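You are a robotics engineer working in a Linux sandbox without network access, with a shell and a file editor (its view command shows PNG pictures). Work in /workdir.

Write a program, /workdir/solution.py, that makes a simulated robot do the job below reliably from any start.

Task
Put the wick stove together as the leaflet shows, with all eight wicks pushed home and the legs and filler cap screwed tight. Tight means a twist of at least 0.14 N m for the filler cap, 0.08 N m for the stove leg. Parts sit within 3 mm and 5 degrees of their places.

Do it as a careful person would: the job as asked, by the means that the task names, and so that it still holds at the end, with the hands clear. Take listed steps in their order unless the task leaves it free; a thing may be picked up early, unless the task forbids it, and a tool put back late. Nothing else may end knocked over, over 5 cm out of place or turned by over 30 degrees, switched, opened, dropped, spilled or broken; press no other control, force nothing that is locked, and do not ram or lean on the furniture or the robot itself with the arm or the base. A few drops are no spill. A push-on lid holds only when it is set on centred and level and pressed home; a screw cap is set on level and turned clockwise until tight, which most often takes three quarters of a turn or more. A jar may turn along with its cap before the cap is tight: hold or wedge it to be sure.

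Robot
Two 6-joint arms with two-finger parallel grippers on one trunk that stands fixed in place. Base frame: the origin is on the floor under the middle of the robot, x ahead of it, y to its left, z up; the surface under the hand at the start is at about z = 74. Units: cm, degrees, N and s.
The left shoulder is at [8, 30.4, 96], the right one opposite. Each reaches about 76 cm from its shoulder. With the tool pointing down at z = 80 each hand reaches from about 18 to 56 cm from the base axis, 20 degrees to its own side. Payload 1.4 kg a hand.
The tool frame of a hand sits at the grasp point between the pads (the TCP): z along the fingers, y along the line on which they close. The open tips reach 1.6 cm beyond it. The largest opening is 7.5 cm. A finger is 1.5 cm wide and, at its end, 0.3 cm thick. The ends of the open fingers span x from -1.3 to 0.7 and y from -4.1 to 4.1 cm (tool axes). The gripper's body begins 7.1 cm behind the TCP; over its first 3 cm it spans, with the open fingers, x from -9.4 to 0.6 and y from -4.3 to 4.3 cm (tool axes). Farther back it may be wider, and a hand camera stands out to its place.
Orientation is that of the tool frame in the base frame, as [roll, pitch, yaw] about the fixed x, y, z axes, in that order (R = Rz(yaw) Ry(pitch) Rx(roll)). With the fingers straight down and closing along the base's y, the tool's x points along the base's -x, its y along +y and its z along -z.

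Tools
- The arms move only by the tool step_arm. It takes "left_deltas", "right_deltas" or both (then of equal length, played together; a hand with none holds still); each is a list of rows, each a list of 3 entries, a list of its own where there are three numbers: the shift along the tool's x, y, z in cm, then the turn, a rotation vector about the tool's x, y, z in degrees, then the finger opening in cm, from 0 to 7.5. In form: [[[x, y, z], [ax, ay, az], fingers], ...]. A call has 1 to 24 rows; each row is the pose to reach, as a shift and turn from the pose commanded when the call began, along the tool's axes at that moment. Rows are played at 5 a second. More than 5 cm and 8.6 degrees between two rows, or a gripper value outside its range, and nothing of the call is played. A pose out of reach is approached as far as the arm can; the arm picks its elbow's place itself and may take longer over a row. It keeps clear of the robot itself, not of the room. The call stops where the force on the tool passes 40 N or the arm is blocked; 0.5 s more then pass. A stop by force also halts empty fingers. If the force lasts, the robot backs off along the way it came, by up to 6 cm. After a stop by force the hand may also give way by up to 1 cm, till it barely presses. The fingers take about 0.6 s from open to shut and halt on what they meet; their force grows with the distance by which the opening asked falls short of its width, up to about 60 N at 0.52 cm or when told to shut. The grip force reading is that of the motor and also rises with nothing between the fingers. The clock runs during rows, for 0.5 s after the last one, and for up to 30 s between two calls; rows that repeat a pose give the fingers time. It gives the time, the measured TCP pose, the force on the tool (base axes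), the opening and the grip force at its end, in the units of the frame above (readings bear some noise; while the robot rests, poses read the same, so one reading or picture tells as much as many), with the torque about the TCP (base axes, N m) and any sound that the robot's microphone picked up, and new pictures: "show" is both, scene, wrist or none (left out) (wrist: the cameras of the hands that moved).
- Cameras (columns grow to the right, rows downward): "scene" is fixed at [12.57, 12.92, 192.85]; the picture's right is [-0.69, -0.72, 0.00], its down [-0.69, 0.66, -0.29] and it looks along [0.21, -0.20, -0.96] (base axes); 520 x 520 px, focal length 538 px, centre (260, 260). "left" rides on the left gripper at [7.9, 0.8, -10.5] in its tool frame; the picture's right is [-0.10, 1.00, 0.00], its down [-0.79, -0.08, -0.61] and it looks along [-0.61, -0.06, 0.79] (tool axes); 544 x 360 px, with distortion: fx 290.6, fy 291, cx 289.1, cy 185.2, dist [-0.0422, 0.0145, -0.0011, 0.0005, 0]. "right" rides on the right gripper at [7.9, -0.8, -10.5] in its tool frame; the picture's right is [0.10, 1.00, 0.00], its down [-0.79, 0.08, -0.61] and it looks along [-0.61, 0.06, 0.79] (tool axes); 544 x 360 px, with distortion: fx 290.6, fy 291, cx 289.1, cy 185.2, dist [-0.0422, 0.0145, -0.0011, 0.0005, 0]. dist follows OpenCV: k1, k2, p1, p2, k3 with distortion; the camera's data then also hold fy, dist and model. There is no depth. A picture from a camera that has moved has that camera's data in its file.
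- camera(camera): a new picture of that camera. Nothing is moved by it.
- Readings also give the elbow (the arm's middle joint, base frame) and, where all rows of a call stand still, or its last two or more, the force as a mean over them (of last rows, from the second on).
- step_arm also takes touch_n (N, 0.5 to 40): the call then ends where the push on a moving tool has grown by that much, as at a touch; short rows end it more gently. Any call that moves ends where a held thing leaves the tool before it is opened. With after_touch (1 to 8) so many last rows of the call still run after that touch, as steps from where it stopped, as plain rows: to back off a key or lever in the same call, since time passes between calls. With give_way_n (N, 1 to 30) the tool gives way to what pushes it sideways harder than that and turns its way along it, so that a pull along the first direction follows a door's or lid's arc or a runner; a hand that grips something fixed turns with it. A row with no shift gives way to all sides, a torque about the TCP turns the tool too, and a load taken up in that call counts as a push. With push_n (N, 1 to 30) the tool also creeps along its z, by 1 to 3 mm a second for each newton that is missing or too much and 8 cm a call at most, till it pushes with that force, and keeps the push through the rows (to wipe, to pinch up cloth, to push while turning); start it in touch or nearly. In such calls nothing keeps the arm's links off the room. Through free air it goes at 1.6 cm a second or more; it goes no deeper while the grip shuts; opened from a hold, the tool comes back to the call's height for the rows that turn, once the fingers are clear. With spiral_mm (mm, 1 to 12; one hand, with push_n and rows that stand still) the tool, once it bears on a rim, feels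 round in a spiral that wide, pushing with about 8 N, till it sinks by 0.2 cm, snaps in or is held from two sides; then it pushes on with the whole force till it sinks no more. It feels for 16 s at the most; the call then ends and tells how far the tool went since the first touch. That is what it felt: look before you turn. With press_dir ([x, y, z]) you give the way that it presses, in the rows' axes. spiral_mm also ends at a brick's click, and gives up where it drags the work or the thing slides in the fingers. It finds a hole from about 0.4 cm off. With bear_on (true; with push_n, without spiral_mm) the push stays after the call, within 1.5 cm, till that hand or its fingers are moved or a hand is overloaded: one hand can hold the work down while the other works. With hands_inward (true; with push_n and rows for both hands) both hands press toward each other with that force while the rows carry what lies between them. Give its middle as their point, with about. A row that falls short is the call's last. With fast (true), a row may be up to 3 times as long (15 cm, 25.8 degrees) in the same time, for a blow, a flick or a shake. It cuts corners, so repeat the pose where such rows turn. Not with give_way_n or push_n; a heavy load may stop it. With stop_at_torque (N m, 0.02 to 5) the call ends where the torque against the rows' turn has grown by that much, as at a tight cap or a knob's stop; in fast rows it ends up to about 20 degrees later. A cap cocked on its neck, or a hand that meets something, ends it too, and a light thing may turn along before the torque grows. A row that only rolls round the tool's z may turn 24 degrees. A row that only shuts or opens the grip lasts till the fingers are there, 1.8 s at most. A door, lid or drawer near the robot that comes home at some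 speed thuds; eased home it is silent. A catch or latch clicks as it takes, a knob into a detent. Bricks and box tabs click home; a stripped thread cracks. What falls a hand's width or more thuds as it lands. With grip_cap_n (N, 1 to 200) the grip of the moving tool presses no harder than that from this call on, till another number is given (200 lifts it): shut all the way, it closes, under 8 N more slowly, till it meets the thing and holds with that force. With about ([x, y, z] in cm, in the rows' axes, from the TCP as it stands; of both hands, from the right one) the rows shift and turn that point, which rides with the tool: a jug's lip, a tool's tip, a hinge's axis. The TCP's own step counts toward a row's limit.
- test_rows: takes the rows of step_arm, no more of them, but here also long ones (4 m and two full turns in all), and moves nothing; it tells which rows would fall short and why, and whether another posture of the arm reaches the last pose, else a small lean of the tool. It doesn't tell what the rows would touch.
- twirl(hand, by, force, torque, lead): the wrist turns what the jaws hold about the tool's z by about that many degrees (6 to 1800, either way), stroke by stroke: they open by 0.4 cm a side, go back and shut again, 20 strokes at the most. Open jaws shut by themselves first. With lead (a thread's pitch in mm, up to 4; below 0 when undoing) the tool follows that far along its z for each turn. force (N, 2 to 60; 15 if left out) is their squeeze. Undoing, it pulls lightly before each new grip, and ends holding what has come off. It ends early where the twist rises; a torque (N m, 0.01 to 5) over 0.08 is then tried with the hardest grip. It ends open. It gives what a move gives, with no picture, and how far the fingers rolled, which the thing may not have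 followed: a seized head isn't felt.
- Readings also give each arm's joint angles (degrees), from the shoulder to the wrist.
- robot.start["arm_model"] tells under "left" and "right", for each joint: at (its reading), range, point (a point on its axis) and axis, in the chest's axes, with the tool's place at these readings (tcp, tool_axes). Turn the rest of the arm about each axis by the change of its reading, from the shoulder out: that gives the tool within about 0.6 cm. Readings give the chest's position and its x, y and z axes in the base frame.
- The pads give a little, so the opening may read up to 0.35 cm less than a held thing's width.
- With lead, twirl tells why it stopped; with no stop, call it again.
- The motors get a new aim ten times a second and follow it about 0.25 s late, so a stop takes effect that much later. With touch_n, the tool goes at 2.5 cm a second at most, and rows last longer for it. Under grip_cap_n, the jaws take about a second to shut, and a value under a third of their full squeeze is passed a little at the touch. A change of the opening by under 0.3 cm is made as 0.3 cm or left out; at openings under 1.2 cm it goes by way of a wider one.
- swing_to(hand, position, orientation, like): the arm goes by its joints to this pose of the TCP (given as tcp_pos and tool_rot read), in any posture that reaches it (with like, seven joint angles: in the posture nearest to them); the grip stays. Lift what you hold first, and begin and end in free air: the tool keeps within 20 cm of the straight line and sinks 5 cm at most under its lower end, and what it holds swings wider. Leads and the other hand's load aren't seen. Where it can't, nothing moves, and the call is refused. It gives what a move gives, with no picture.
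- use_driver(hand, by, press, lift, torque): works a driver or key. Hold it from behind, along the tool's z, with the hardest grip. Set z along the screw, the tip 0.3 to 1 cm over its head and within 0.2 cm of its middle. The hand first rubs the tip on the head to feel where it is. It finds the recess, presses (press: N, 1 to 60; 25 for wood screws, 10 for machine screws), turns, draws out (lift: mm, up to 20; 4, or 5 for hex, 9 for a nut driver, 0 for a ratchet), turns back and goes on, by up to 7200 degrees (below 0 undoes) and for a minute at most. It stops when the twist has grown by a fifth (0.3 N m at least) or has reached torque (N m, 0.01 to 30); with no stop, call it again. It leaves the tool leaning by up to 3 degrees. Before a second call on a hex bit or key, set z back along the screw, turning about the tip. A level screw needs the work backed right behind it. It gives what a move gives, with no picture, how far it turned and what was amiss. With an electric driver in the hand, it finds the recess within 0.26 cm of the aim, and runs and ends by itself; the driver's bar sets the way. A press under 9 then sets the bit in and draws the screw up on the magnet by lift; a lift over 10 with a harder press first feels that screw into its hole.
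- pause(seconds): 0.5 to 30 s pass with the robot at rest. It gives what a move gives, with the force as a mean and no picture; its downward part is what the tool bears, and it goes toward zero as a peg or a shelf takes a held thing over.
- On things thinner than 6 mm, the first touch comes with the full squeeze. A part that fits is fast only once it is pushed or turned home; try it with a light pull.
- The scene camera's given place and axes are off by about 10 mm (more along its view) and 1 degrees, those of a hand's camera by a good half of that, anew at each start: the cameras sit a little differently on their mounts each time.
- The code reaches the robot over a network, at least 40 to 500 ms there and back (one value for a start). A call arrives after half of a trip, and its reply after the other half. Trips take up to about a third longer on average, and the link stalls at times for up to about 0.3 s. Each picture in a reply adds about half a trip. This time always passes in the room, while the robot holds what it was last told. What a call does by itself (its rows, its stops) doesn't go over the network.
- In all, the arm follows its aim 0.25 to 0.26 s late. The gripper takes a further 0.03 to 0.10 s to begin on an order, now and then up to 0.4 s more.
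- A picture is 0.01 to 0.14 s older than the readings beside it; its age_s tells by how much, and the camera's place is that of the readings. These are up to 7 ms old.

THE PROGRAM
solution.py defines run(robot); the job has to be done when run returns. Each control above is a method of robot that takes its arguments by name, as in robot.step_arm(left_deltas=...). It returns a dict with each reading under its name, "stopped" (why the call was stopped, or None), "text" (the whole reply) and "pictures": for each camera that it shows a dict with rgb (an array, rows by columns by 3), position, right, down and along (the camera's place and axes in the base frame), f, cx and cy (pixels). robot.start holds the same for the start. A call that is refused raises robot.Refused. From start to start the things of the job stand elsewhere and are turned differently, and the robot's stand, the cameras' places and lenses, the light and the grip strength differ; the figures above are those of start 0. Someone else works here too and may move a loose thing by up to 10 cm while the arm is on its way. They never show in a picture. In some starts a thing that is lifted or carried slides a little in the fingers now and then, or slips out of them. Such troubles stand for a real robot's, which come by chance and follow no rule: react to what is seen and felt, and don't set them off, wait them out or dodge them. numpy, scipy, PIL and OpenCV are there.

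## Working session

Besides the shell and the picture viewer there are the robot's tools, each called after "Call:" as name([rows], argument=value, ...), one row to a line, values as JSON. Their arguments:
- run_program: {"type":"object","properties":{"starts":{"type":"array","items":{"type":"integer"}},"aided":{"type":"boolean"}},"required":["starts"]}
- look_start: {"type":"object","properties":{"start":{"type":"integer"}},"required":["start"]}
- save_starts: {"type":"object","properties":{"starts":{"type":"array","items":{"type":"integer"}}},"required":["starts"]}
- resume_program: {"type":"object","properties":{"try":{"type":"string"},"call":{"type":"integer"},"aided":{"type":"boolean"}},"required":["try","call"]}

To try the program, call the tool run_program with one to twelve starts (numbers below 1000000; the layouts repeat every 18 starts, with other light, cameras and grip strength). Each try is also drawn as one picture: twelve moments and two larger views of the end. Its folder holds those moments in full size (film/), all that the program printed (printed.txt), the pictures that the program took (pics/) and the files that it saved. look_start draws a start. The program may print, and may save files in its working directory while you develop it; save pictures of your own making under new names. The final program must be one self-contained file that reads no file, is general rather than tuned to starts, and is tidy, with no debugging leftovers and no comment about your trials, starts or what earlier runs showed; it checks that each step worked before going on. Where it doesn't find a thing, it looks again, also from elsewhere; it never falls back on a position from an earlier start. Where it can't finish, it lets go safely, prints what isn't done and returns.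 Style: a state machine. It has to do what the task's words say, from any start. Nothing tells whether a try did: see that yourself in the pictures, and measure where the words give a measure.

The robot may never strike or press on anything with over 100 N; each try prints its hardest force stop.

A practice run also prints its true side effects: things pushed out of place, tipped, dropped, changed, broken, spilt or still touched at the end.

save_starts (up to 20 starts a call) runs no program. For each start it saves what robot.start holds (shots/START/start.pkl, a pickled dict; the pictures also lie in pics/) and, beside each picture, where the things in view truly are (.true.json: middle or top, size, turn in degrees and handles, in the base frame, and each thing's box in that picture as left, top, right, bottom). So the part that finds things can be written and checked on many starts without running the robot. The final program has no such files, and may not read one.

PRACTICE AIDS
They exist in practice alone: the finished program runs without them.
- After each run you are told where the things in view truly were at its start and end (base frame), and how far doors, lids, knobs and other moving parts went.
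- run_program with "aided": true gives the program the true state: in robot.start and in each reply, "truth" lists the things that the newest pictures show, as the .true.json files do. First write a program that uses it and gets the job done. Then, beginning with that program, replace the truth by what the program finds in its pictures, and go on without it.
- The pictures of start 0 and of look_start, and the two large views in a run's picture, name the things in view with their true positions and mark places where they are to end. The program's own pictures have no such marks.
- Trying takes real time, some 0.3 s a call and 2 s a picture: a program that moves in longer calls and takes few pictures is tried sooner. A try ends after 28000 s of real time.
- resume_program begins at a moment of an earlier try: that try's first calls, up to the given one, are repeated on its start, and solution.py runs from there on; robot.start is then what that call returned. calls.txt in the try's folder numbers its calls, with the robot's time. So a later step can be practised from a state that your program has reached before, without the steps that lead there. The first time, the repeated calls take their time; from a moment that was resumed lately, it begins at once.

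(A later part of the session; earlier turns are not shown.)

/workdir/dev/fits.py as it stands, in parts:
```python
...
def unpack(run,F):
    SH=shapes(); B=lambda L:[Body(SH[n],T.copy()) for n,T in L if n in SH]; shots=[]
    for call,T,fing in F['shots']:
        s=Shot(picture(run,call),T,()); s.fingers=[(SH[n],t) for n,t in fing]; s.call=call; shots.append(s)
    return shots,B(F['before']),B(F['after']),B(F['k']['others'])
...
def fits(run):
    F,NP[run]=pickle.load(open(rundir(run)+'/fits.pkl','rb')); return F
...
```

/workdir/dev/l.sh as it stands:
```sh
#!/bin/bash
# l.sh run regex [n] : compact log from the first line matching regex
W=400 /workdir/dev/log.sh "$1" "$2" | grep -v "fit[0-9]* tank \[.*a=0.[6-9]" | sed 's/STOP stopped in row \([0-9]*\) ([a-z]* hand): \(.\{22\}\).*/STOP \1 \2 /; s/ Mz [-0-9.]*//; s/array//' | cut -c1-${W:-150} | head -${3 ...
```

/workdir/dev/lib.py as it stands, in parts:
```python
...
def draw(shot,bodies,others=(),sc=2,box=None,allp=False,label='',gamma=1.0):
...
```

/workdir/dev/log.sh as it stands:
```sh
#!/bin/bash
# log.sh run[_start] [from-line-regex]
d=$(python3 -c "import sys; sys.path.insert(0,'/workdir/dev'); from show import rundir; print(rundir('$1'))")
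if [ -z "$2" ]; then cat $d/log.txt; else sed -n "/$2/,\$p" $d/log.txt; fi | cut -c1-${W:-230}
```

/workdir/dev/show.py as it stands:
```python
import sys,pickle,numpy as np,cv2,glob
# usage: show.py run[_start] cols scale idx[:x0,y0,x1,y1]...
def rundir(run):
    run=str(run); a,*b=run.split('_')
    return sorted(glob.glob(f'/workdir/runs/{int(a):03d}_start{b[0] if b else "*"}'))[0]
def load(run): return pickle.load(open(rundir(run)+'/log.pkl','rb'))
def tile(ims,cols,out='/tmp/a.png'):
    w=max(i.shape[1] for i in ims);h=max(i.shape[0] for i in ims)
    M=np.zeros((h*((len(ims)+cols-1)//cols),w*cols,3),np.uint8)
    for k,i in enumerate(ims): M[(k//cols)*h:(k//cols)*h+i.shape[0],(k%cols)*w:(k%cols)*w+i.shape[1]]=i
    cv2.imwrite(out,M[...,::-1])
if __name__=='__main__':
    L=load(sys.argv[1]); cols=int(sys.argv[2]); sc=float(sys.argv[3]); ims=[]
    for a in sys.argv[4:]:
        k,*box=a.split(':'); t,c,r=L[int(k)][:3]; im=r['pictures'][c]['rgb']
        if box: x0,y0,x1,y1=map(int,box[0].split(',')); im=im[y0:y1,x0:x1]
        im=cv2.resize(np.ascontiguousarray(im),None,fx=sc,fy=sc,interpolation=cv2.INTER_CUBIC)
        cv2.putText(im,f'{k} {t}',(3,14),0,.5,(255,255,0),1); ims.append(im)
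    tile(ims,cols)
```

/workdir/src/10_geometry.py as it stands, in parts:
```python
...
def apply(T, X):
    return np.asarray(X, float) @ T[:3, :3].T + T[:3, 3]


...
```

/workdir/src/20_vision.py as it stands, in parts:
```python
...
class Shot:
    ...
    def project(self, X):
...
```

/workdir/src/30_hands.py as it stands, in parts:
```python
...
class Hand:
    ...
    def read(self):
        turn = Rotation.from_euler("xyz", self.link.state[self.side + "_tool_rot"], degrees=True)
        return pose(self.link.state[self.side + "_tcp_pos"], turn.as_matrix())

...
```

```bash
cd /workdir && for s in 17 11 14 9; do echo == $s; grep -h "fit[0-9]* rack" runs/027_start$s/log.txt | head -8 | cut -c1-110; grep -h "PLAN wick" runs/027_start$s/log.txt | head -8 | cut -c14-40 | tr '\n' ' '; echo; done; for s in 16 8 0 3; do grep -h "PLAN wick" runs/027_start$s/log.txt | head -8 | cut -c14-36 | tr '\n' ' '; echo; done
```

```text
== 17
   fit74 rack [122] a=0.82 n=347 d=-0.21,-0.09,0.58 r=-0.0,0.0,0.4
   fit76 rack [124] a=0.79 n=350 d=-0.08,-0.03,0.13 r=-0.0,0.0,0.0
   fit127 rack [184] a=0.80 n=186 d=0.16,-0.07,-0.16 r=-0.0,0.0,-0.3
   fit232 rack [362] a=0.79 n=160 d=-0.11,-0.13,-0.07 r=-0.0,0.0,-0.1
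   fit393 rack [665] a=0.55 n=128 d=0.15,-0.13,0.02 r=-0.0,0.0,-0.1
   fit432 rack [701] a=0.90 n=88 d=0.02,0.30,0.16 r=-0.0,0.0,0.1
[35.28 -3.05 75.  ] 4s left [35.01 -6.67 75.71] 3s left [ 35.32 -10.23  75.55] 3s l [ 35.16 -12.11  75.48] 5s l [ 35.48 -13.99  75.5 ] 6s l 
== 11
   fit94 rack [158] a=0.78 n=392 d=-0.34,0.28,0.23 r=-0.0,0.0,-0.3
   fit109 rack [193] a=0.81 n=380 d=0.30,0.05,-0.00 r=-0.0,0.0,0.2
   fit124 rack [228] a=0.80 n=246 d=-0.29,0.17,0.07 r=-0.0,0.0,-0.0
   fit136 rack [256] a=0.65 n=252 d=-0.04,0.15,0.05 r=-0.0,0.0,0.1
   fit139 rack [258] a=0.71 n=289 d=0.23,-0.05,-0.03 r=-0.0,0.0,0.4
   fit151 rack [277] a=0.78 n=185 d=-0.08,-0.77,-0.02 r=-0.0,0.0,-0.1
   fit153 rack [279] a=0.79 n=199 d=0.02,-0.12,0.02 r=-0.0,0.0,-0.4
   fit168 rack [310] a=0.88 n=265 d=-0.04,0.02,-0.01 r=-0.0,0.0,0.4
[40.2 -9.8 75. ] 3s left 30 [ 39.79 -13.02  75.23] 5s l [ 39.92 -16.47  75.22] 4s l [ 39.81 -16.82  75.29] 3s l [ 39.68 -19.7   75.31] 3s r [ 39.38 -27.58  75.31] 3s r [ 39.27 -31.06  75.3 ] 4s r [ 39.45 -24.16  75.29] 3s r 
== 14
   fit62 rack [122] a=0.84 n=153 d=-0.14,0.12,0.54 r=-0.0,0.0,0.2
   fit77 rack [154] a=0.96 n=92 d=0.03,-0.04,0.06 r=-0.0,0.0,0.1
   fit92 rack [186] a=0.95 n=86 d=0.03,-0.02,0.04 r=-0.0,0.0,-0.2
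   fit107 rack [218] a=0.89 n=152 d=-0.07,-0.05,-0.09 r=-0.0,0.0,0.0
   fit122 rack [248] a=0.81 n=208 d=0.11,-0.20,-0.33 r=-0.0,-0.0,-0.4
   fit140 rack [288] a=0.82 n=220 d=-0.03,0.00,-0.06 r=-0.0,-0.0,0.2
   fit161 rack [324] a=0.89 n=205 d=0.03,-0.13,-0.11 r=-0.0,-0.0,-0.1
   fit201 rack [400] a=0.61 n=191 d=0.07,0.23,-0.05 r=-0.0,-0.0,0.6
[31.22 -4.2  75.  ] 5s left [31.01 -7.58 75.54] 3s left [ 31.   -11.12  75.61] 4s l [ 31.01 -14.64  75.65] 5s l [ 30.9  -18.19  75.56] 4s r [ 30.93 -21.89  75.23] 4s r [ 30.86 -25.39  75.17] 2s r [ 31.85 -23.06  75.07] 2s r 
== 9
   fit61 rack [121] a=0.90 n=274 d=-0.05,0.21,0.34 r=-0.0,-0.0,-0.5
   fit76 rack [153] a=0.89 n=282 d=-0.02,0.00,0.00 r=-0.0,-0.0,0.1
   fit91 rack [183] a=0.87 n=357 d=-0.02,-0.15,0.01 r=-0.0,0.0,-0.0
   fit106 rack [212] a=0.82 n=334 d=0.01,0.01,0.03 r=-0.0,0.0,-0.0
   fit139 rack [266] a=0.79 n=201 d=-0.11,-0.08,-0.11 r=-0.0,0.0,0.3
   fit154 rack [297] a=0.84 n=177 d=0.02,0.04,-0.02 r=-0.0,0.0,0.1
   fit172 rack [329] a=0.82 n=110 d=-0.04,-0.04,-0.13 r=-0.0,0.0,0.4
   fit190 rack [361] a=0.83 n=84 d=0.08,0.26,0.27 r=-0.0,0.0,-0.9
[ 35.84 -22.05  75.  ] 3s r [ 35.89 -25.34  75.34] 3s r [ 35.95 -32.34  75.35] 6s r [ 35.89 -28.98  75.36] 3s r [ 36.01 -39.48  75.38] 5s r [ 35.88 -36.05  75.27] 3s r [ 36.02 -43.01  75.25] 2s r [ 35.51 -18.56  75.12] 1s r 
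[25.12 -8.95 75.  ] 4s  [ 25.03 -12.65  75.18]  [ 25.11 -16.07  75.16]  [ 24.98 -19.74  75.04]  [ 24.8  -23.23  75.3 ]  [ 24.49 -33.77  75.35]  [ 24.58 -26.91  75.31]  [ 24.63 -30.39  75.23]  
[25.16  1.64 75.  ] 6s  [25.19 -2.17 75.65] 3s  [25.16 -5.79 75.65] 3s  [25.43 -9.31 75.63] 3s  [ 25.56 -12.87  75.48]  [ 25.59 -16.28  75.74]  [ 25.56 -19.63  75.7 ]  [ 25.69 -23.27  75.7 ]  
[ 26.51 -13.35  75.  ]  [ 26.63 -16.7   75.35]  [ 26.71 -20.28  75.34]  [ 26.92 -30.92  75.37]  [ 26.72 -27.49  75.41]  [ 27.11 -37.91  75.32]  [ 26.73 -24.21  75.21]  [ 27.03 -34.44  75.24]  
[ 34.87 -14.38  75.  ]  [ 34.74 -17.98  75.26]  [ 34.66 -21.31  75.32]  [ 34.48 -31.93  75.11]  [ 34.56 -28.53  75.12]  [ 34.32 -38.92  75.11]  [ 34.4  -35.53  75.07]  [ 34.63 -25.01  75.02]  
```

```bash
cd /workdir && cat dev/mfits.py; W=150 dev/l.sh 27_17 "^-- pick_up wick" 14; python3 dev/mfits.py 4 1.5 240x240 27_17:74b 27_17:74 27_17:76 27_17:76n 27_17:80 27_17:83 27_17:89 27_17:107
```

```text
# mfits.py cols scale WxH run:idx[b] ... : logged fits of several runs -> /tmp/a.png  (suffix b = before, n = no overlay)
src=open('/workdir/dev/fits.py').read().split("if __name__")[0]; exec(src)
ims=[]; box=tuple(map(int,sys.argv[3].split('x'))); C={}
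for a in sys.argv[4:]:
    run,a=a.split(':')
    if run not in C: C[run]=fits(run)
    F=C[run][int(a.rstrip('bn'))]; shots,b0,b1,oth=unpack(run,F)
    for s in shots:
        B=b0 if a[-1]=='b' else b1; bx=box
        if a[-1]=='n':
            c=s.project(apply(B[0].T,B[0].shape.creases[:,:3])); c=(c.min(0)+c.max(0))/2; x0=int(np.clip(c[0]-box[0]/2,0,s.size[0]-box[0])); y0=int(np.clip(c[1]-box[1]/2,0,s.size[1]-box[1])); bx=(x0,y0,x0+box[0],y0+box[1]); B=[]
        ims.append(draw(s,B,oth,sc=float(sys.argv[2]),box=bx,gamma=.8,label=f"{run}:{a} #{s.call[0]} {F['agreement']:.2f}"))
if os.path.exists('/tmp/a.png'): os.remove('/tmp/a.png')
tile(ims,int(sys.argv[1]))
-- pick_up wick 
#120 t229 r 18x 48.6cm 131d > 21.50,-51.88,102.68 F -0,-1,-1 o 7.49  
#121 t232 l 8x 18.4cm 13d > 35.12,-4.55,88.78 F 0,-0,1 o 2.16  
   fit74 rack [122] a=0.82 n=347 d=-0.21,-0.09,0.58 r=-0.0,0.0,0.4
   fit75 wick [122] a=0.96 n=50 d=-0.07,-0.03,0.00 r=-0.3,0.3,0.0
#123 t234 l 2x 0.7cm 1d > 34.82,-4.50,89.08 F -1,2,-2 o 2.16  
   fit76 rack [124] a=0.79 n=350 d=-0.08,-0.03,0.13 r=-0.0,0.0,0.0
   fit77 wick [124] a=0.98 n=47 d=-0.03,-0.01,-0.00 r=-0.1,0.1,0.0
#125 t236 l 4x 2.0cm 0d > 34.71,-4.53,87.36 F 1,1,2 o 2.16  
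#126 t237 l 1x 0.0cm 0d > 34.69,-4.49,87.32 F 0,1,2 o 0.61  
#127 t239 l 5x 4.6cm 0d > 34.75,-4.41,91.66 F 0,-1,-1 o 0.61  
-- carry wick 
#128 t242 l 13x 27.1cm 23d > 52.59,15.25,97.42 F -9,3,-3 o 0.61  
#129 t248 r 20x 59.2cm 94d > 39.73,3.91,96.72 F -2,-2,0 o 7.49  
```

View /tmp/a.png

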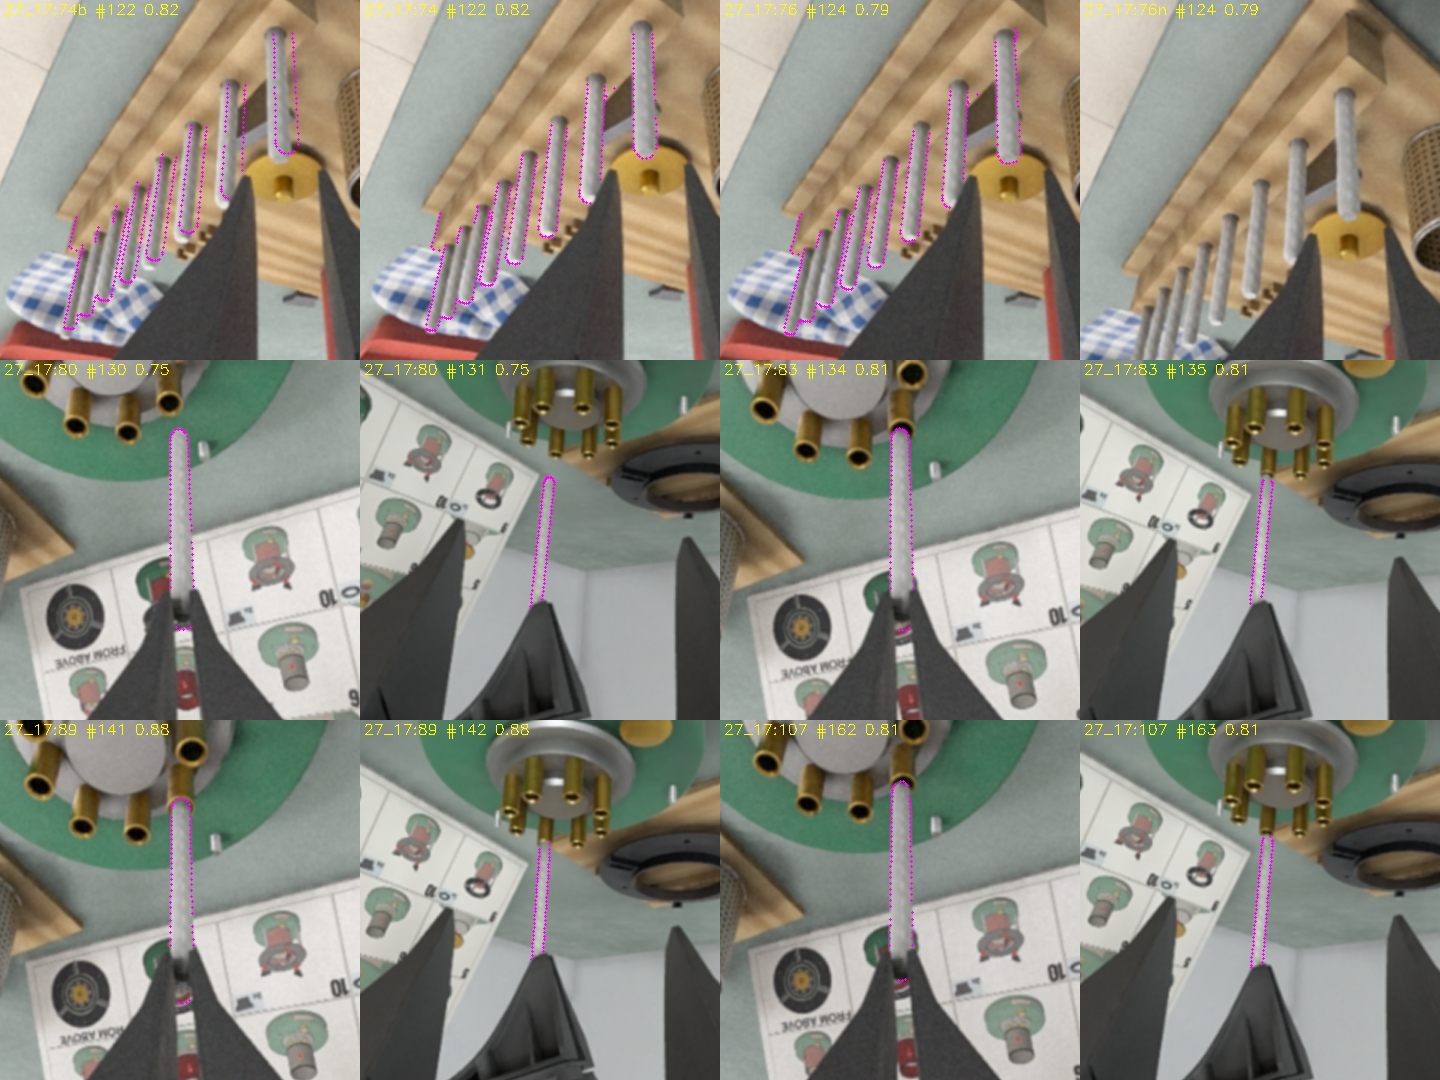

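```bash
cd /workdir && W=110 dev/l.sh 27_17 "^-- press wick" 16; grep -A14 -h "^-- press wick" runs/027_start17/log.txt | sed -n 17,50p | cut -c1-90;  grep -B12 -A14 -h "^-- press wick" runs/027_start14/log.txt | grep -v "fit.*tank" | grep -A40 "^#33[0-9]" | head -30 | cut -c1-100
```

```text
-- press wick (([0.82, 0.79, 5.3 ]), 0)
#325 t554 l 6x 1.4cm 0d > 52.89,16.31,92.10 F -2,1,6 o 0.68  
#326 t556 l 6x 1.5cm 2d > 53.60,15.98,91.94 F -2,0,12 o 0.68  
#327 t558 l 6x 0.6cm 2d > 54.03,15.76,91.83 F 0,0,12 o 0.68  
#328 t559 l 6x 0.4cm 0d > 54.53,15.57,91.75 F -3,2,11 o 0.68  
#329 t561 l 6x 0.6cm 0d > 55.05,15.42,91.67 F -0,0,11 o 0.68  
#330 t563 l 6x 0.5cm 0d > 55.53,15.21,91.51 F 0,-0,12 o 0.68  
#331 t565 l 6x 0.5cm 0d > 55.99,15.03,91.36 F -2,0,10 o 0.68  
#332 t567 l 6x 0.7cm 0d > 56.43,14.79,91.22 F 0,-0,10 o 0.68  
#333 t569 l 6x 0.6cm 0d > 56.97,14.67,91.02 F 0,1,8 o 0.68  
#334 t571 l 6x 0.7cm 0d > 57.41,14.48,90.80 F 3,-1,9 o 0.68  
#335 t573 l 6x 0.5cm 0d > 57.80,14.27,90.53 F 1,-0,8 o 0.68  
#336 t575 l 6x 0.6cm 0d > 58.24,14.08,90.23 F -2,-0,7 o 0.68  
   PUSHED 3.33
-- release wick (([ 3.73, -0.83,  3.6 ]), 36)
#337 t576 l 1x 2.5cm 5d > 58.33,14.01,90.45 F -6,2,1 o 0.68  
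-- press wick (array([1.81, 0.65, 6.9 ]), 24)
#586 t957 l 6x 1.6cm 0d > 52.45,15.96,93.69 F 4,-0,1 Mz 0.0 o 0.68  
#587 t959 l 6x 1.4cm 0d > 52.41,16.04,92.84 F 2,-0,11 Mz 0.01 o 0.68  
#588 t961 l 6x 1.1cm 1d > 52.31,16.06,92.64 F -1,1,20 Mz -0.03 o 0.68  
#589 t963 l 6x 0.5cm 1d > 52.25,16.12,92.57 F -3,0,21 Mz 0.04 o 0.68  
#590 t965 l 6x 0.1cm 0d > 52.28,16.13,92.57 F -2,-0,23 Mz 0.01 o 0.68  
#591 t967 l 6x 0.0cm 0d > 52.27,16.16,92.57 F -1,1,22 Mz 0.01 o 0.68  
#592 t969 l 6x 0.0cm 0d > 52.29,16.17,92.57 F -6,1,20 Mz 0.01 o 0.68  
#593 t971 l 6x 0.0cm 0d > 52.29,16.12,92.58 F -2,0,21 Mz -0.01 o 0.68  
#594 t973 l 6x 0.0cm 0d > 52.34,16.17,92.60 F -2,1,21 Mz -0.01 o 0.68  
#595 t975 l 6x 0.0cm 0d > 52.34,16.11,92.61 F -2,2,22 Mz 0.0 o 0.68  
#596 t976 l 6x 0.0cm 0d > 52.37,16.15,92.61 F -2,1,22 Mz 0.01 o 0.68  
#597 t978 l 6x 0.0cm 0d > 52.39,16.12,92.61 F -6,1,21 Mz -0.03 o 0.68  
   PUSHED 3.62
-- release wick (array([-0.15,  1.03,  5.4 ]), 1)
--
-- press wick (array([-0.13,  1.22,  5.5 ]), 1)
#618 t1004 l 6x 1.4cm 0d > 52.07,16.58,91.12 F -1,1,17 Mz 0.0 o 0.68  
#619 t1006 l 6x 0.9cm 2d > 51.92,16.52,90.99 F -1,1,22 Mz 0.06 o 0.68  
#620 t1008 l 6x 0.3cm 0d > 51.89,16.56,90.96 F -3,1,24 Mz 0.03 o 0.68  
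#621 t1009 l 6x 0.1cm 0d > 51.90,16.62,90.96 F -2,1,24 Mz 0.0 o 0.68  
#622 t1011 l 6x 0.0cm 0d > 51.91,16.61,90.96 F -3,2,23 Mz 0.0 o 0.68  
#623 t1013 l 6x 0.0cm 0d > 51.89,16.60,90.92 F -4,1,24 Mz 0.0 o 0.68  
#624 t1015 l 6x 0.0cm 0d > 51.98,16.58,90.95 F -6,2,22 Mz -0.02 o 0.68  
#625 t1017 l 6x 0.0cm 0d > 52.00,16.57,90.97 F -2,-1,22 Mz -0.03 o 0.68  
#626 t1019 l 6x 0.0cm 0d > 52.03,16.56,90.95 F -3,0,24 Mz 0.01 o 0.68  
#627 t1021 l 6x 0.0cm 0d > 52.08,16.51,90.93 F -4,1,23 Mz 0.01 o 0.68  
#628 t1023 l 6x 0.1cm 0d > 52.11,16.49,90.94 F -6,1,23 Mz 0.02 o 0.68  
#629 t1025 l 6x 0.0cm 0d > 52.12,16.49,90.93 F -3,1,24 Mz -0.02 o 0.68  
   PUSHED 3.16
-- release wick (array([-0.03,  1.21,  5.4 ]), 1)
--
-- press wick (array([0.74, 0.19, 6.4 ]), 6)
#806 t1382 l 6x 1.3cm 0d > 52.46,15.12,92.89 F 0,0,-1 Mz 0.01 o 0.68  
```

```bash
cd /workdir && W=100 dev/l.sh 27_17 "^#183" 75 | grep -v "^   fit[0-9]* tank"; python3 dev/mfits.py 6 4 60x90 27_17:80n 27_17:86n 27_17:89n  >/dev/null
```

```text
#183 t340 l 21x 31.0cm 143d > 34.80,-8.14,89.42 F 0,-0,1 o 2.2  
   fit127 rack [184] a=0.80 n=186 d=0.16,-0.07,-0.16 r=-0.0,0.0,-0.3
   fit128 wick [184] a=0.94 n=51 d=-0.06,0.03,0.00 r=-0.2,0.3,0.0
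#185 t342 l 4x 2.3cm 0d > 35.03,-8.08,87.16 F 0,0,2 o 2.2  
#186 t344 l 1x 0.0cm 0d > 35.08,-8.09,87.11 F -3,3,0 o 0.68  
#187 t345 l 4x 4.5cm 0d > 35.02,-8.05,91.34 F 0,-0,-2 o 0.68  
-- carry wick 
#188 t349 l 14x 29.6cm 38d > 52.47,14.98,97.09 F 5,-1,2 o 0.68  
#189 t354 r 19x 55.4cm 110d > 42.80,-0.94,102.44 F -8,-6,-5 o 7.49  
-- insert wick 
   PECK
   fit131 wick [190, 191] a=0.84 n=135 d=0.19,-0.10,-0.10 r=-0.3,-0.7,-0.0
   OFF [0.25 0.9  0.58]
#192 t357 l 3x 1.2cm 1d > 52.15,15.28,96.00 F 5,-2,2 o 0.68  
#193 t359 l 6x 0.0cm 0d > 52.16,15.27,96.02 F -0,0,-1 o 0.68  
#194 t361 l 6x 0.4cm 1d > 52.35,15.39,96.19 F -2,-0,1 o 0.68  
#195 t363 l 6x 0.2cm 1d > 52.22,15.30,96.12 F -1,0,2 o 0.68  
   fit134 wick [196, 197] a=0.91 n=133 d=-0.03,-0.01,0.02 r=-0.1,0.2,0.0
   OFF [0.46 0.06 0.53]
#198 t366 l 2x 0.1cm 0d > 52.25,15.33,96.10 F -4,1,1 o 0.68  
#199 t368 l 6x 0.0cm 0d > 52.24,15.40,95.96 F -5,1,-0 o 0.68  
#200 t370 l 6x 0.4cm 1d > 52.27,15.29,95.99 F -7,2,-2 o 0.68  
#201 t372 l 6x 0.3cm 1d > 52.38,15.37,96.02 F 2,-1,3 o 0.68  
   fit137 wick [202, 203] a=0.91 n=130 d=-0.14,0.04,-0.02 r=0.2,0.9,-0.0
   OFF [ 0.51 -0.1   1.41]
#204 t375 l 2x 0.1cm 1d > 52.36,15.41,96.07 F 8,-3,5 o 0.68  
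#205 t377 l 6x 0.0cm 0d > 52.39,15.39,96.06 F -5,1,-1 o 0.68  
#206 t379 l 6x 0.3cm 1d > 52.46,15.46,96.16 F -3,1,1 o 0.68  
#207 t381 l 6x 0.2cm 1d > 52.52,15.48,96.14 F -1,-1,3 o 0.68  
   fit140 wick [208, 209] a=0.87 n=127 d=-0.22,0.08,-0.02 r=0.5,1.4,-0.0
   OFF [ 0.42 -0.    1.71]
#210 t384 l 2x 0.1cm 1d > 52.42,15.52,96.14 F 6,-4,5 o 0.68  
#211 t386 l 6x 0.0cm 0d > 52.46,15.50,96.13 F 0,-1,4 o 0.68  
#212 t388 l 6x 0.2cm 0d > 52.57,15.46,96.16 F -6,0,-0 o 0.68  
#213 t390 l 6x 0.0cm 0d > 52.65,15.44,96.22 F -1,-1,4 o 0.68  
#214 t393 l 9x 1.2cm 0d > 52.91,15.33,95.60 F -1,-0,10 o 0.68  
   fit143 wick [215, 216] a=0.92 n=130 d=-1.20,0.34,0.14 r=1.7,6.2,-0.0
   OFF [0.62 0.87 5.2 ]
#217 t396 l 2x 1.4cm 0d > 53.48,15.46,96.52 F -3,0,-2 o 0.68  
   PECK
   fit146 wick [218, 219] a=0.89 n=136 d=-0.18,0.08,-0.05 r=0.7,1.6,-0.0
   OFF [0.24 0.37 6.33]
#220 t400 l 3x 0.3cm 8d > 54.02,15.77,96.66 F 9,-3,1 o 0.68  
#221 t401 l 6x 1.6cm 4d > 52.68,15.86,96.36 F -4,1,-2 o 0.68  
#222 t403 l 6x 0.2cm 0d > 52.38,15.78,96.02 F -1,0,-1 o 0.68  
#223 t405 l 6x 0.2cm 0d > 52.46,15.83,96.33 F -3,1,-2 o 0.68  
   fit149 wick [224, 225] a=0.80 n=131 d=-0.03,0.18,0.05 r=0.9,-0.2,-0.0
   OFF [0.35 0.13 0.99]
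#226 t408 l 2x 0.1cm 1d > 52.43,15.84,96.29 F 3,-1,1 o 0.68  
#227 t410 l 6x 0.0cm 0d > 52.41,15.75,96.27 F 1,0,0 o 0.68  
   fit152 wick [228, 229] a=0.79 n=128 d=0.00,0.02,0.02 r=0.2,-0.1,-0.0
   OFF [0.36 0.09 0.76]
#230 t414 l 2x 0.1cm 0d > 52.40,15.72,96.27 F 0,1,0 o 0.68  
#231 t416 l 6x 0.0cm 0d > 52.32,15.70,96.19 F -2,-0,0 o 0.68  
#232 t418 l 6x 0.2cm 1d > 52.33,15.68,96.17 F -4,1,-1 o 0.68  
#233 t420 l 6x 0.2cm 0d > 52.35,15.67,96.18 F 2,-1,2 o 0.68  
   fit155 wick [234, 235] a=0.76 n=127 d=-0.04,0.03,0.03 r=0.2,-0.1,-0.0
   OFF [0.35 0.01 0.57]
#236 t423 l 2x 0.1cm 0d > 52.35,15.61,96.12 F -2,2,0 o 0.68  
#237 t424 l 6x 0.0cm 0d > 52.39,15.61,96.13 F -4,2,0 o 0.68  
#238 t426 l 6x 0.2cm 1d > 52.34,15.61,96.11 F -3,3,1 o 0.68  
#239 t428 l 6x 0.2cm 1d > 52.39,15.62,96.12 F -1,3,2 o 0.68  
#240 t430 l 6x 0.0cm 0d > 52.40,15.61,96.12 F -5,3,0 o 0.68  
#241 t433 l 10x 1.2cm 0d > 52.60,15.64,95.66 F -1,3,10 o 0.68  
   fit158 wick [242, 243] a=0.93 n=132 d=-0.36,0.19,-0.04 r=0.9,2.5,0.0
   OFF [0.48 0.86 1.63]
#244 t436 l 2x 1.4cm 0d > 52.57,15.27,96.56 F -7,4,-1 o 0.68  
   PECK
   fit161 wick [245, 246] a=0.74 n=134 d=-0.33,-0.04,0.02 r=-0.6,1.7,0.0
   OFF [0.19 0.28 3.37]
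#247 t439 l 2x 0.6cm 4d > 51.91,15.05,96.52 F 2,1,6 o 0.68  
#248 t441 l 6x 0.0cm 0d > 51.93,14.98,96.50 F 0,1,4 o 0.68  
#249 t443 l 6x 0.2cm 1d > 51.96,14.83,96.43 F 1,2,7 o 0.68  
#250 t445 l 6x 0.2cm 0d > 52.06,14.87,96.37 F -1,1,8 o 0.68  
   fit164 wick [251, 252] a=0.75 n=136 d=-0.16,0.16,0.05 r=1.2,0.7,-0.0
```

```bash
cd /workdir && cat > /tmp/z.py <<'E'
import re,glob,sys
for f in sorted(glob.glob('runs/02[3467]_start*/log.txt')):
    L=open(f).read(); out=[]
    for m in re.finditer(r'o (0\.\d+) *\n[^\n]*\n-- carry wick.*?-- insert wick.*?fit\d+ wick \[\d+, \d+\] a=\S+ n=\d+ d=\S+,\S+,(\S+)',L,re.S): out.append(f'{m[2]}/{m[1][1:]}')
    print(f[5:16],' '.join(out[:8]))
E
python3 /tmp/z.py; python3 dev/mfits.py 4 4 90x90 27_17:80n 27_17:131n >/dev/null; grep -h '"size"' -r shots/17/pics/000_right.true.json | head -3; python3 -c "
import json,glob
for t in json.load(open(glob.glob('shots/17/**/*right.true.json',recursive=True)[0]))[:3]: print(t)"
```

```text
023_start0/ 0.04/.67 -0.13/.7 -0.14/.7 0.13/.7 -0.11/.67 -0.34/.7 -0.05/.67 0.04/.7
023_start1/ -0.08/.7 0.12/.67 0.14/.67 -0.02/.67 0.14/.7 -0.08/.67 0.16/.7 0.09/.7
023_start2/ 0.01/.68 0.21/.68 -0.05/.68 0.04/.7 0.24/.68 0.23/.7 0.11/.7 0.25/.7
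023_start3/ 0.25/.68 0.11/.68 0.07/.68 0.08/.68 0.09/.68 0.29/.68 0.10/.68 0.17/.68
023_start4/ 0.15/.67 0.17/.67 0.24/.7 -0.25/.67 -0.03/.67 -0.09/.67 -0.05/.7 0.05/.67
023_start5/ 0.07/.67 0.12/.7 0.21/.68 0.27/.67 0.18/.7 0.09/.68 -0.02/.68 0.02/.7
023_start6/ 0.11/.72 0.16/.69 0.15/.66 -0.11/.66 0.11/.69 -0.14/.66 0.02/.69 0.08/.69
023_start7/ 0.16/.67 0.23/.68 0.35/.67 0.15/.69 -0.05/.72 0.21/.67 0.02/.7 -0.11/.67
024_start10 -0.03/.7 0.22/.67 -0.06/.67 -0.06/.7 -0.06/.7 0.14/.7 -0.06/.7 -0.10/.67
024_start11 0.01/.67 -0.03/.67 0.12/.69 -0.03/.67 0.05/.69 -0.02/.69 -0.04/.67 0.15/.67
024_start12 0.10/.67 0.06/.69 -0.12/.69 -0.09/.67 -0.05/.69 0.05/.67 0.34/.67 -0.07/.69
024_start13 0.13/.67 0.09/.69 0.32/.7 0.38/.67 -0.12/.69 -0.16/.67 -0.15/.67 -0.08/.67
024_start14 0.15/.7 0.19/.7 0.29/.67 0.34/.7 -0.17/.67 -0.11/.67 -0.13/.7 -0.08/.67
024_start15 0.10/.68 0.08/.66 0.20/.68 0.24/.7 0.25/.66 0.20/.66 -0.04/.7 -0.07/.68
024_start8/ -0.03/.67 0.01/.67 0.16/.67 0.08/.7 0.31/.7 0.53/.67 0.51/.7 0.12/.7
024_start9/ -0.08/.66 -0.05/.66 0.10/.7 -0.05/.7 0.09/.66 0.05/.66 0.11/.7 0.22/.66
026_start12 -0.03/.67 0.03/.69 -0.17/.69 -0.06/.67 0.02/.69 0.03/.67 0.07/.67 0.03/.69
026_start14 -0.36/.7 -0.10/.67 -0.15/.67 -0.17/.7 -0.13/.67 -0.07/.67 -0.06/.67 0.20/.67
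027_start0/ -0.05/.7 -0.06/.7 -0.12/.7 -0.00/.67 -0.03/.67 0.04/.7 0.08/.7 -0.26/.7
027_start11 -0.04/.67 0.05/.67 -0.00/.59 -0.11/.67 -0.14/.69 -0.07/.69 0.03/.67 0.03/.67
027_start14 -0.14/.7 -0.12/.67 -0.13/.67 0.04/.7 -0.07/.67 -0.04/.67 -0.02/.67 0.12/.67
027_start16 0.06/.67 -0.13/.7 0.17/.67 -0.03/.7 -0.02/.7 0.03/.7 0.19/.7 0.19/.67
027_start17 -0.07/.61 -0.10/.68 0.08/.68 -0.08/.68
027_start3/ 0.04/.68 -0.03/.68 -0.02/.68 -0.11/.68 0.01/.68 0.07/.68 0.10/.68 0.06/.68
027_start8/ -0.28/.67 -0.23/.67 -0.13/.67 0.17/.7 -0.15/.67 -0.13/.67 -0.06/.7 0.14/.7
027_start9/ -0.06/.66 0.01/.66 -0.09/.7 -0.06/.7 -0.00/.66 -0.03/.66 -0.08/.66 -0.16/.7
{"time_s": 0.0, "things": [{"name": "stove tank", "centre": [50.0, 13.6, 79.0], "size": [20.0, 20.0, 10.0], "yaw": -81.0, "tilt": 0, "foot_top_z": [74.0, 84.0], "box": [391, 148, 537, 264]}, {"name": "cotton wick", "centre": [35.5, -3.7, 80.2], "size": [0.8, 0.8, 10.4], "yaw": -90.0, "tilt": 0, "foot_top_z": [75.0, 85.4], "box": [376, 118, 401, 158]}, {"name": "cotton wick", "centre": [35.5, -7.2, 80.2], "size": [0.8, 0.8, 10.4], "yaw": -90.0, "tilt": 0, "foot_top_z": [75.0, 85.4], "box": [347, 115, 366, 154]}, {"name": "cotton wick", "centre": [35.5, -10.7, 80.2], "size": [0.8, 0.8, 10.4], "yaw": -90.0, "tilt": 0, "foot_top_z": [75.0, 85.4], "box": [317, 112, 331, 152]}, {"name": "cotton wick", "centre": [35.5, -14.2, 80.2], "size": [0.8, 0.8, 10.4], "yaw": -90.0, "tilt": 0, "foot_top_z": [75.0, 85.4], "box": [286, 109, 294, 148]}, {"name": "cotton wick", "centre": [35.5, -17.7, 80.2], "size": [0.8, 0.8, 10.4], "yaw": -90.0, "tilt": 0, "foot_top_z": [75.0, 85.4], "box": [249, 107, 264, 145]}, {"name": "cotton wick", "centre": [35.5, -21.2, 80.2], "size": [0.8, 0.8, 10.4], "yaw": -90.0, "tilt": 0, "foot_top_z": [75.0, 85.4], "box":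 [212, 103, 232, 142]}, {"name": "cotton wick", "centre": [35.5, -24.7, 80.2], "size": [0.8, 0.8, 10.4], "yaw": -90.0, "tilt": 0, "foot_top_z": [75.0, 85.4], "box": [175, 101, 201, 139]}, {"name": "cotton wick", "centre": [35.5, -28.2, 80.2], "size": [0.8, 0.8, 10.4], "yaw": -90.0, "tilt": 0, "foot_top_z": [75.0, 85.4], "box": [138, 97, 169, 135]}, {"name": "narrow pierced sleeve", "centre": [44.5, -5.0, 78.5], "size": [5.3, 5.3, 7.0], "yaw": -90.0, "tilt": 0, "foot_top_z": [75.0, 82.0], "box": [330, 151, 367, 213]}, {"name": "flame spreader", "centre": [44.5, -14.0, 76.3], "size": [5.8, 5.8, 2.6], "yaw": -90.0, "tilt": 0, "foot_top_z": [75.0, 77.6], "box": [264, 145, 306, 180]}, {"name": "wide pierced sleeve", "centre": [58.0, -7.5, 79.9], "size": [8.7, 8.7, 9.8], "yaw": -90.0, "tilt": 0, "foot_top_z": [75.0, 84.8], "box": [291, 210, 350, 293]}, {"name": "burner casing", "centre": [63.0, -21.5, 81.2], "size": [11.2, 11.2, 12.5], "yaw": 161.0, "tilt": 0, "foot_top_z": [75.0, 87.5], "box": [196, 220, 266, 293]}, {"name": "top ring", "centre": [54.5, 41.2, 77.0], "size": [20.8, 20.8, 1.6], "yaw": -91.0, "tilt": 0, "foot_top_z": [76.2, 77.8], "box": [524, 205, 582, 272]}, {"name": "pan rest", "centre": [30.7, 6.6, 75.5], "size": [4.4, 0.9, 3.0], "yaw": -143.0, "tilt": 0, "foot_top_z": [74.0, 77.0], "box": [461, 64, 485, 103]}, {"name": "pan rest", "centre": [63.3, -33.0, 74.4], "size": [4.4, 0.9, 3.0], "yaw": -163.0, "tilt": 90, "foot_top_z": [74.0, 74.9]}]}Traceback (most recent call last):
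  File "<string>", line 3, in <module>
    for t in json.load(open(glob.glob('shots/17/**/*right.true.json',recursive=True)[0]))[:3]: print(t)
             ~~~~~~~~~~~~~~~~~~~~~~~~~~~~~~~~~~~~~~~~~~~~~~~~~~~~~~~~~~~~~~~~~~~~~~~~~~~~^^^^
KeyError: slice(None, 3, None)
```

```bash
cd /workdir && cat dev/fits.py | head -60; grep -n "fit[0-9]* wick \[[0-9]*, " runs/027_start11/log.txt | sed -n 1,12p | cut -c1-100; W=110 dev/l.sh 27_11 "^#227" 32
```

```text
# fits.py run cols scale WxH idx... : draws logged fits -> /tmp/a.png
exec(open('/workdir/dev/lib.py').read())
from show import rundir
def shapes():
    d={('kind',k.name):k.shape for k in globals().values() if isinstance(k,Kind) and k.shape}
    d.update({('finger',s):f for s,f in FINGER_SHAPES.items()}); d['palm',0]=PALM
    d.update({('sketch',k.name+str(i)):x.shape for k,L in SKETCHES.items() for i,x in enumerate(L) if x.shape is not k.shape}); return d
def picture(run,call):
    F=sorted(glob.glob(rundir(run)+'/pics/*.png'),key=lambda f:int(os.path.basename(f).split('_')[0])); f=F[call[2]-NP[run]][:-4]
    p=json.load(open(f+'.json')); p['rgb']=cv2.imread(f+'.png')[...,::-1]; return p
def unpack(run,F):
    SH=shapes(); B=lambda L:[Body(SH[n],T.copy()) for n,T in L if n in SH]; shots=[]
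    for call,T,fing in F['shots']:
        s=Shot(picture(run,call),T,()); s.fingers=[(SH[n],t) for n,t in fing]; s.call=call; shots.append(s)
    return shots,B(F['before']),B(F['after']),B(F['k']['others'])
NP={}
def fits(run):
    F,NP[run]=pickle.load(open(rundir(run)+'/fits.pkl','rb')); return F
if __name__=='__main__':
    run=sys.argv[1]; FS=fits(run); ims=[]; box=tuple(map(int,sys.argv[4].split('x')))
    for a in sys.argv[5:]:
        F=FS[int(a.rstrip('b'))]; shots,b0,b1,oth=unpack(run,F)
        for s in shots: ims.append(draw(s,b0 if a[-1]=='b' else b1,oth,sc=float(sys.argv[3]),box=box,gamma=.8,label=f"{a} #{s.call[0]} {F['agreement']:.2f}"))
    tile(ims,int(sys.argv[2]))
274:   fit98 wick [166, 167] a=0.91 n=147 d=0.14,-0.08,-0.04 r=-0.5,-0.6,0.0
280:   fit101 wick [170, 171] a=0.90 n=141 d=-0.01,-0.01,0.00 r=0.1,0.3,-0.0
286:   fit104 wick [174, 175] a=0.86 n=121 d=-0.01,0.00,-0.02 r=0.0,0.1,0.0
306:   fit108 wick [188, 189] a=1.00 n=46 d=-0.04,0.03,0.07 r=-0.1,0.1,0.0
331:   fit113 wick [202, 203] a=0.93 n=139 d=0.01,-0.05,0.05 r=-0.3,0.2,0.0
337:   fit116 wick [206, 207] a=0.90 n=134 d=0.00,0.01,-0.06 r=-0.1,-0.3,0.0
343:   fit119 wick [210, 211] a=0.89 n=113 d=-0.03,0.01,-0.03 r=0.2,0.4,-0.0
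362:   fit123 wick [223, 224] a=0.89 n=38 d=-0.03,0.00,-0.11 r=-0.1,-0.0,0.0
387:   fit128 wick [237, 238] a=0.69 n=134 d=0.14,0.33,-0.00 r=0.4,-0.9,0.0
402:   fit130 wick [250, 248, 252] a=0.29 n=62 d=-0.51,-2.87,-0.00 r=0.0,-0.3,0.0
403:   fit131 wick [250, 248, 252] a=0.21 n=58 d=-0.69,-1.23,0.05 r=7.8,2.5,-0.0
404:   fit132 wick [250, 248, 252] a=0.25 n=44 d=-0.06,-1.18,-0.00 r=-0.0,-0.1,-0.0
#227 t400 l 6x 0.0cm 0d > 40.79,-13.65,87.45 F -5,6,-1 o 2.16  
   fit124 rack [228] a=0.80 n=246 d=-0.29,0.17,0.07 r=-0.0,0.0,-0.0
   fit125 wick [228] a=0.98 n=51 d=-0.04,-0.02,0.01 r=-0.1,0.3,0.0
#229 t402 l 4x 2.1cm 0d > 40.50,-13.51,85.62 F -1,1,-0 o 2.16  
#230 t404 l 6x 0.0cm 0d > 40.50,-13.45,85.35 F 2,-3,-1 o 2.16  
#231 t406 l 6x 0.2cm 0d > 40.31,-13.45,85.49 F -1,1,-2 o 2.16  
#232 t407 l 1x 0.0cm 0d > 40.38,-13.53,85.63 F -4,3,0 o 0.59  
#233 t408 l 5x 4.7cm 0d > 40.45,-13.56,90.16 F 0,1,-2 o 0.59  
-- carry wick 
#234 t412 l 13x 25.6cm 10d > 51.65,8.76,96.18 F 5,-1,2 o 0.57  
#235 t414 l 6x 0.0cm 0d > 51.61,8.68,96.53 F -4,2,-0 o 0.57  
#236 t418 r 18x 52.3cm 88d > 37.12,-2.29,98.06 F -1,-1,-2 o 7.5  
-- insert wick 
   PECK
   fit128 wick [237, 238] a=0.69 n=134 d=0.14,0.33,-0.00 r=0.4,-0.9,0.0
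   OFF [0.43 1.18 0.86]
#239 t421 l 3x 1.2cm 1d > 51.59,8.43,95.38 F 1,1,0 o 0.0 STOP 3 the held thing left th 
!! TROUBLE the wick slipped out of the fingers
-- recover wick (([0.02, 2.62, 0.  ]), 1)
#240 t422 l 1x 0.0cm 0d > 51.61,8.47,95.39 F -1,-0,0 o 0.0  
#241 t423 l 1x 0.0cm 0d > 51.49,8.48,95.31 F 4,-1,0 o 2.21  
#242 t424 l 3x 4.0cm 0d > 51.54,8.59,99.34 F -7,1,-3 o 2.21  
#244 t430 r 18x 52.3cm 88d > 23.29,-52.37,103.34 F -3,4,-4 o 7.5  
#245 t431 l 1x 0.0cm 0d > 51.55,8.60,99.31 F 3,-1,1 o 1.3  
#247 t434 l 5x 14.3cm 26d > 51.57,19.76,90.54 F -9,1,-2 o 1.3  
#249 t437 l 9x 10.9cm 51d > 45.94,10.30,89.31 F -2,1,0 o 1.3  
#251 t439 l 7x 3.6cm 41d > 46.11,7.01,87.92 F 3,-0,1 o 1.3  
#253 t442 l 10x 8.2cm 66d > 40.61,9.19,93.42 F 5,-2,1 o 1.3  
   fit130 wick [250, 248, 252] a=0.29 n=62 d=-0.51,-2.87,-0.00 r=0.0,-0.3,0.0
   fit131 wick [250, 248, 252] a=0.21 n=58 d=-0.69,-1.23,0.05 r=7.8,2.5,-0.0
   fit132 wick [250, 248, 252] a=0.25 n=44 d=-0.06,-1.18,-0.00 r=-0.0,-0.1,-0.0
   fit133 wick [250, 248, 252] a=0.33 n=54 d=-0.72,-0.10,0.16 r=8.9,4.2,0.0
```

```bash
cd /workdir && cat > dev/topview.py <<'E'
# topview.py run:idx ... : zoom on the top of the fitted body -> /tmp/a.png
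src=open('/workdir/dev/fits.py').read().split("if __name__")[0]; exec(src)
ims=[]; C={}
for a in sys.argv[1:]:
    run,a=a.split(':')
    if run not in C: C[run]=fits(run)
    F=C[run][int(a)]; shots,b0,b1,oth=unpack(run,F)
    for s in shots:
        c=s.project(apply(b1[0].T,(0,0,b1[0].shape.creases[:,2].max()-.6))); x0=int(np.clip(c[0]-30,0,s.size[0]-60)); y0=int(np.clip(c[1]-30,0,s.size[1]-60))
        ims.append(draw(s,b1,oth,sc=4,box=(x0,y0,x0+60,y0+60),gamma=.6,label=f"{run}:{a}"))
tile(ims,6)
E
python3 dev/topview.py 27_17:80 27_17:131 27_11:128 27_11:113 27_11:98 27_17:107
```

```text
(no output)
```

View /tmp/a.png

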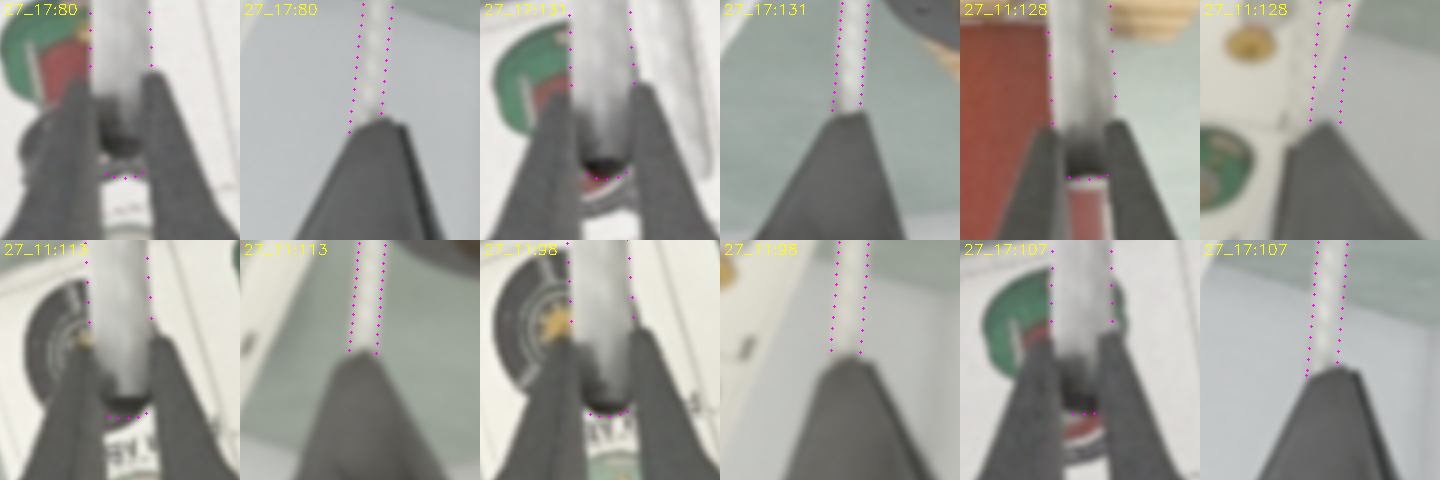

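```bash
cd /workdir && W=110 dev/l.sh 27_14 "^#33[0-2]" 62 | grep -v "^   fit[0-9]* tank"
```

```text
#330 t574 r 6x 0.0cm 0d > 41.84,13.06,97.21 F 7,8,2 o 0.67  
#331 t578 l 11x 30.6cm 72d > 24.53,21.01,102.58 F 0,-0,1 o 7.49  
-- insert wick 
   PECK
   fit165 wick [332, 333] a=0.87 n=126 d=-0.09,-0.11,-0.02 r=-0.4,0.7,-0.0
   OFF [0.42 1.3  1.16]
#334 t581 r 3x 1.3cm 1d > 42.19,12.87,95.96 F 5,6,2 o 0.67  
#335 t582 r 6x 0.0cm 0d > 42.12,12.87,95.91 F 2,4,-0 o 0.67  
   fit168 wick [336, 337] a=0.86 n=121 d=-0.02,-0.08,-0.03 r=-1.5,0.6,0.0
   OFF [0.24 0.04 1.71]
#338 t585 r 2x 0.3cm 2d > 41.90,12.74,95.89 F 0,1,-1 o 0.67  
   fit171 wick [339, 340] a=0.81 n=125 d=-0.02,-0.04,-0.04 r=-1.6,0.7,-0.0
   OFF [ 0.12 -0.06  1.88]
#341 t587 r 2x 0.3cm 2d > 41.78,12.48,95.98 F 3,4,1 o 0.67  
   fit174 wick [342, 343] a=0.77 n=128 d=-0.01,-0.03,-0.02 r=-1.6,0.7,0.0
   OFF [0.24 0.03 2.25]
#344 t590 r 2x 0.4cm 2d > 41.83,12.10,95.94 F 4,5,1 o 0.67  
#345 t591 r 6x 0.0cm 0d > 41.94,12.09,96.05 F 0,-0,-1 o 0.67  
#346 t594 r 9x 1.2cm 0d > 41.80,12.10,94.88 F -4,-4,-1 o 0.67  
   fit177 wick [347, 348] a=0.78 n=119 d=-0.10,-0.18,-0.02 r=-1.9,1.0,0.0
   OFF [0.25 0.2  2.17]
#349 t597 r 4x 1.2cm 2d touch_=16 > 41.52,11.88,93.95 F 2,1,6 o 0.67  
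-- press wick (([0.03, 2.54, 0.  ]), 0)
#350 t599 r 6x 1.9cm 3d > 41.57,11.90,93.60 F -6,-6,10 o 0.67  
#351 t601 r 6x 0.8cm 1d > 41.54,12.02,93.38 F -2,-2,14 o 0.67  
#352 t603 r 6x 0.8cm 2d > 41.58,12.09,93.25 F 1,-1,14 o 0.67  
#353 t604 r 6x 0.2cm 0d > 41.62,12.21,93.11 F -3,-5,12 o 0.67  
#354 t606 r 6x 0.3cm 1d > 41.65,12.31,92.94 F -3,-4,12 o 0.67  
#355 t608 r 6x 0.2cm 0d > 41.71,12.39,92.77 F -1,-2,14 o 0.67  
#356 t610 r 6x 0.4cm 1d > 41.74,12.40,92.58 F 0,-1,13 o 0.67  
#357 t612 r 6x 0.2cm 0d > 41.83,12.48,92.21 F 0,-1,11 o 0.67  
#358 t614 r 6x 0.4cm 1d > 41.92,12.58,91.81 F -2,-3,8 o 0.67  
#359 t615 r 6x 0.5cm 1d > 41.98,12.70,91.36 F -1,0,9 o 0.67  
#360 t617 r 6x 0.6cm 1d > 42.01,12.74,90.82 F -1,-2,5 o 0.67  
#361 t619 r 6x 0.6cm 2d > 42.04,12.89,90.15 F -4,-4,6 o 0.67  
   PUSHED 2.78
-- release wick (([0.03, 2.54, 0.  ]), 0)
#362 t620 r 1x 1.6cm 3d > 42.02,12.97,90.35 F -0,0,0 o 0.67  
#363 t621 r 1x 0.0cm 0d > 42.01,12.98,90.34 F 1,0,-0 o 2.18  
#364 t622 r 2x 2.5cm 0d > 42.09,12.98,92.71 F -1,-0,-3 o 2.18  
-- inspect wick 
   fit181 wick [366, 367] a=0.97 n=71 d=-0.10,-0.09,0.30 r=0.0,1.3,0.0
   INSPECT [0.13 3.08 1.33]
#368 t626 l 4x 8.3cm 21d > 25.35,15.17,96.77 F -0,2,-0 o 7.49  
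   fit184 wick [369, 370] a=0.93 n=74 d=-0.04,-0.00,-0.01 r=0.1,1.2,-0.0
   INSPECT [0.04 3.07 1.16]
!! TROUBLE the wick does not sit right
-- recover wick (([0.03, 2.54, 0.  ]), 0)
#371 t628 r 1x 0.1cm 0d > 42.03,13.07,92.76 F 1,1,-2 o 2.18  
#372 t629 r 1x 0.0cm 0d > 42.03,13.07,92.76 F -0,0,-2 o 2.18  
#373 t630 r 3x 4.0cm 0d > 42.20,13.05,96.73 F 1,1,-2 o 2.18  
-- regrip wick 
#375 t632 r 3x 4.1cm 9d > 41.98,13.18,92.90 F -4,-4,-1 o 2.18  
#376 t634 r 6x 0.0cm 0d > 41.89,13.07,92.73 F 3,3,1 o 2.18  
   fit186 wick [377] a=0.73 n=45 d=-0.24,-0.51,0.22 r=0.4,0.8,0.0
#378 t636 r 2x 0.6cm 1d > 41.71,12.44,92.85 F 3,4,1 o 2.18  
   fit187 wick [379] a=0.74 n=54 d=0.10,-0.18,0.07 r=0.0,-0.1,-0.0
#380 t637 r 4x 2.1cm 0d > 41.87,12.35,90.92 F 1,0,1 o 2.18  
#381 t639 r 6x 0.0cm 0d > 41.92,12.43,90.92 F -2,-2,-0 o 2.18  
#382 t641 r 6x 0.3cm 0d > 41.73,12.35,90.77 F -3,-4,-1 o 2.18  
#383 t642 r 1x 0.0cm 0d > 41.56,12.42,90.75 F 1,-0,1 o 0.0  
!! TROUBLE the fingers missed the wick
```

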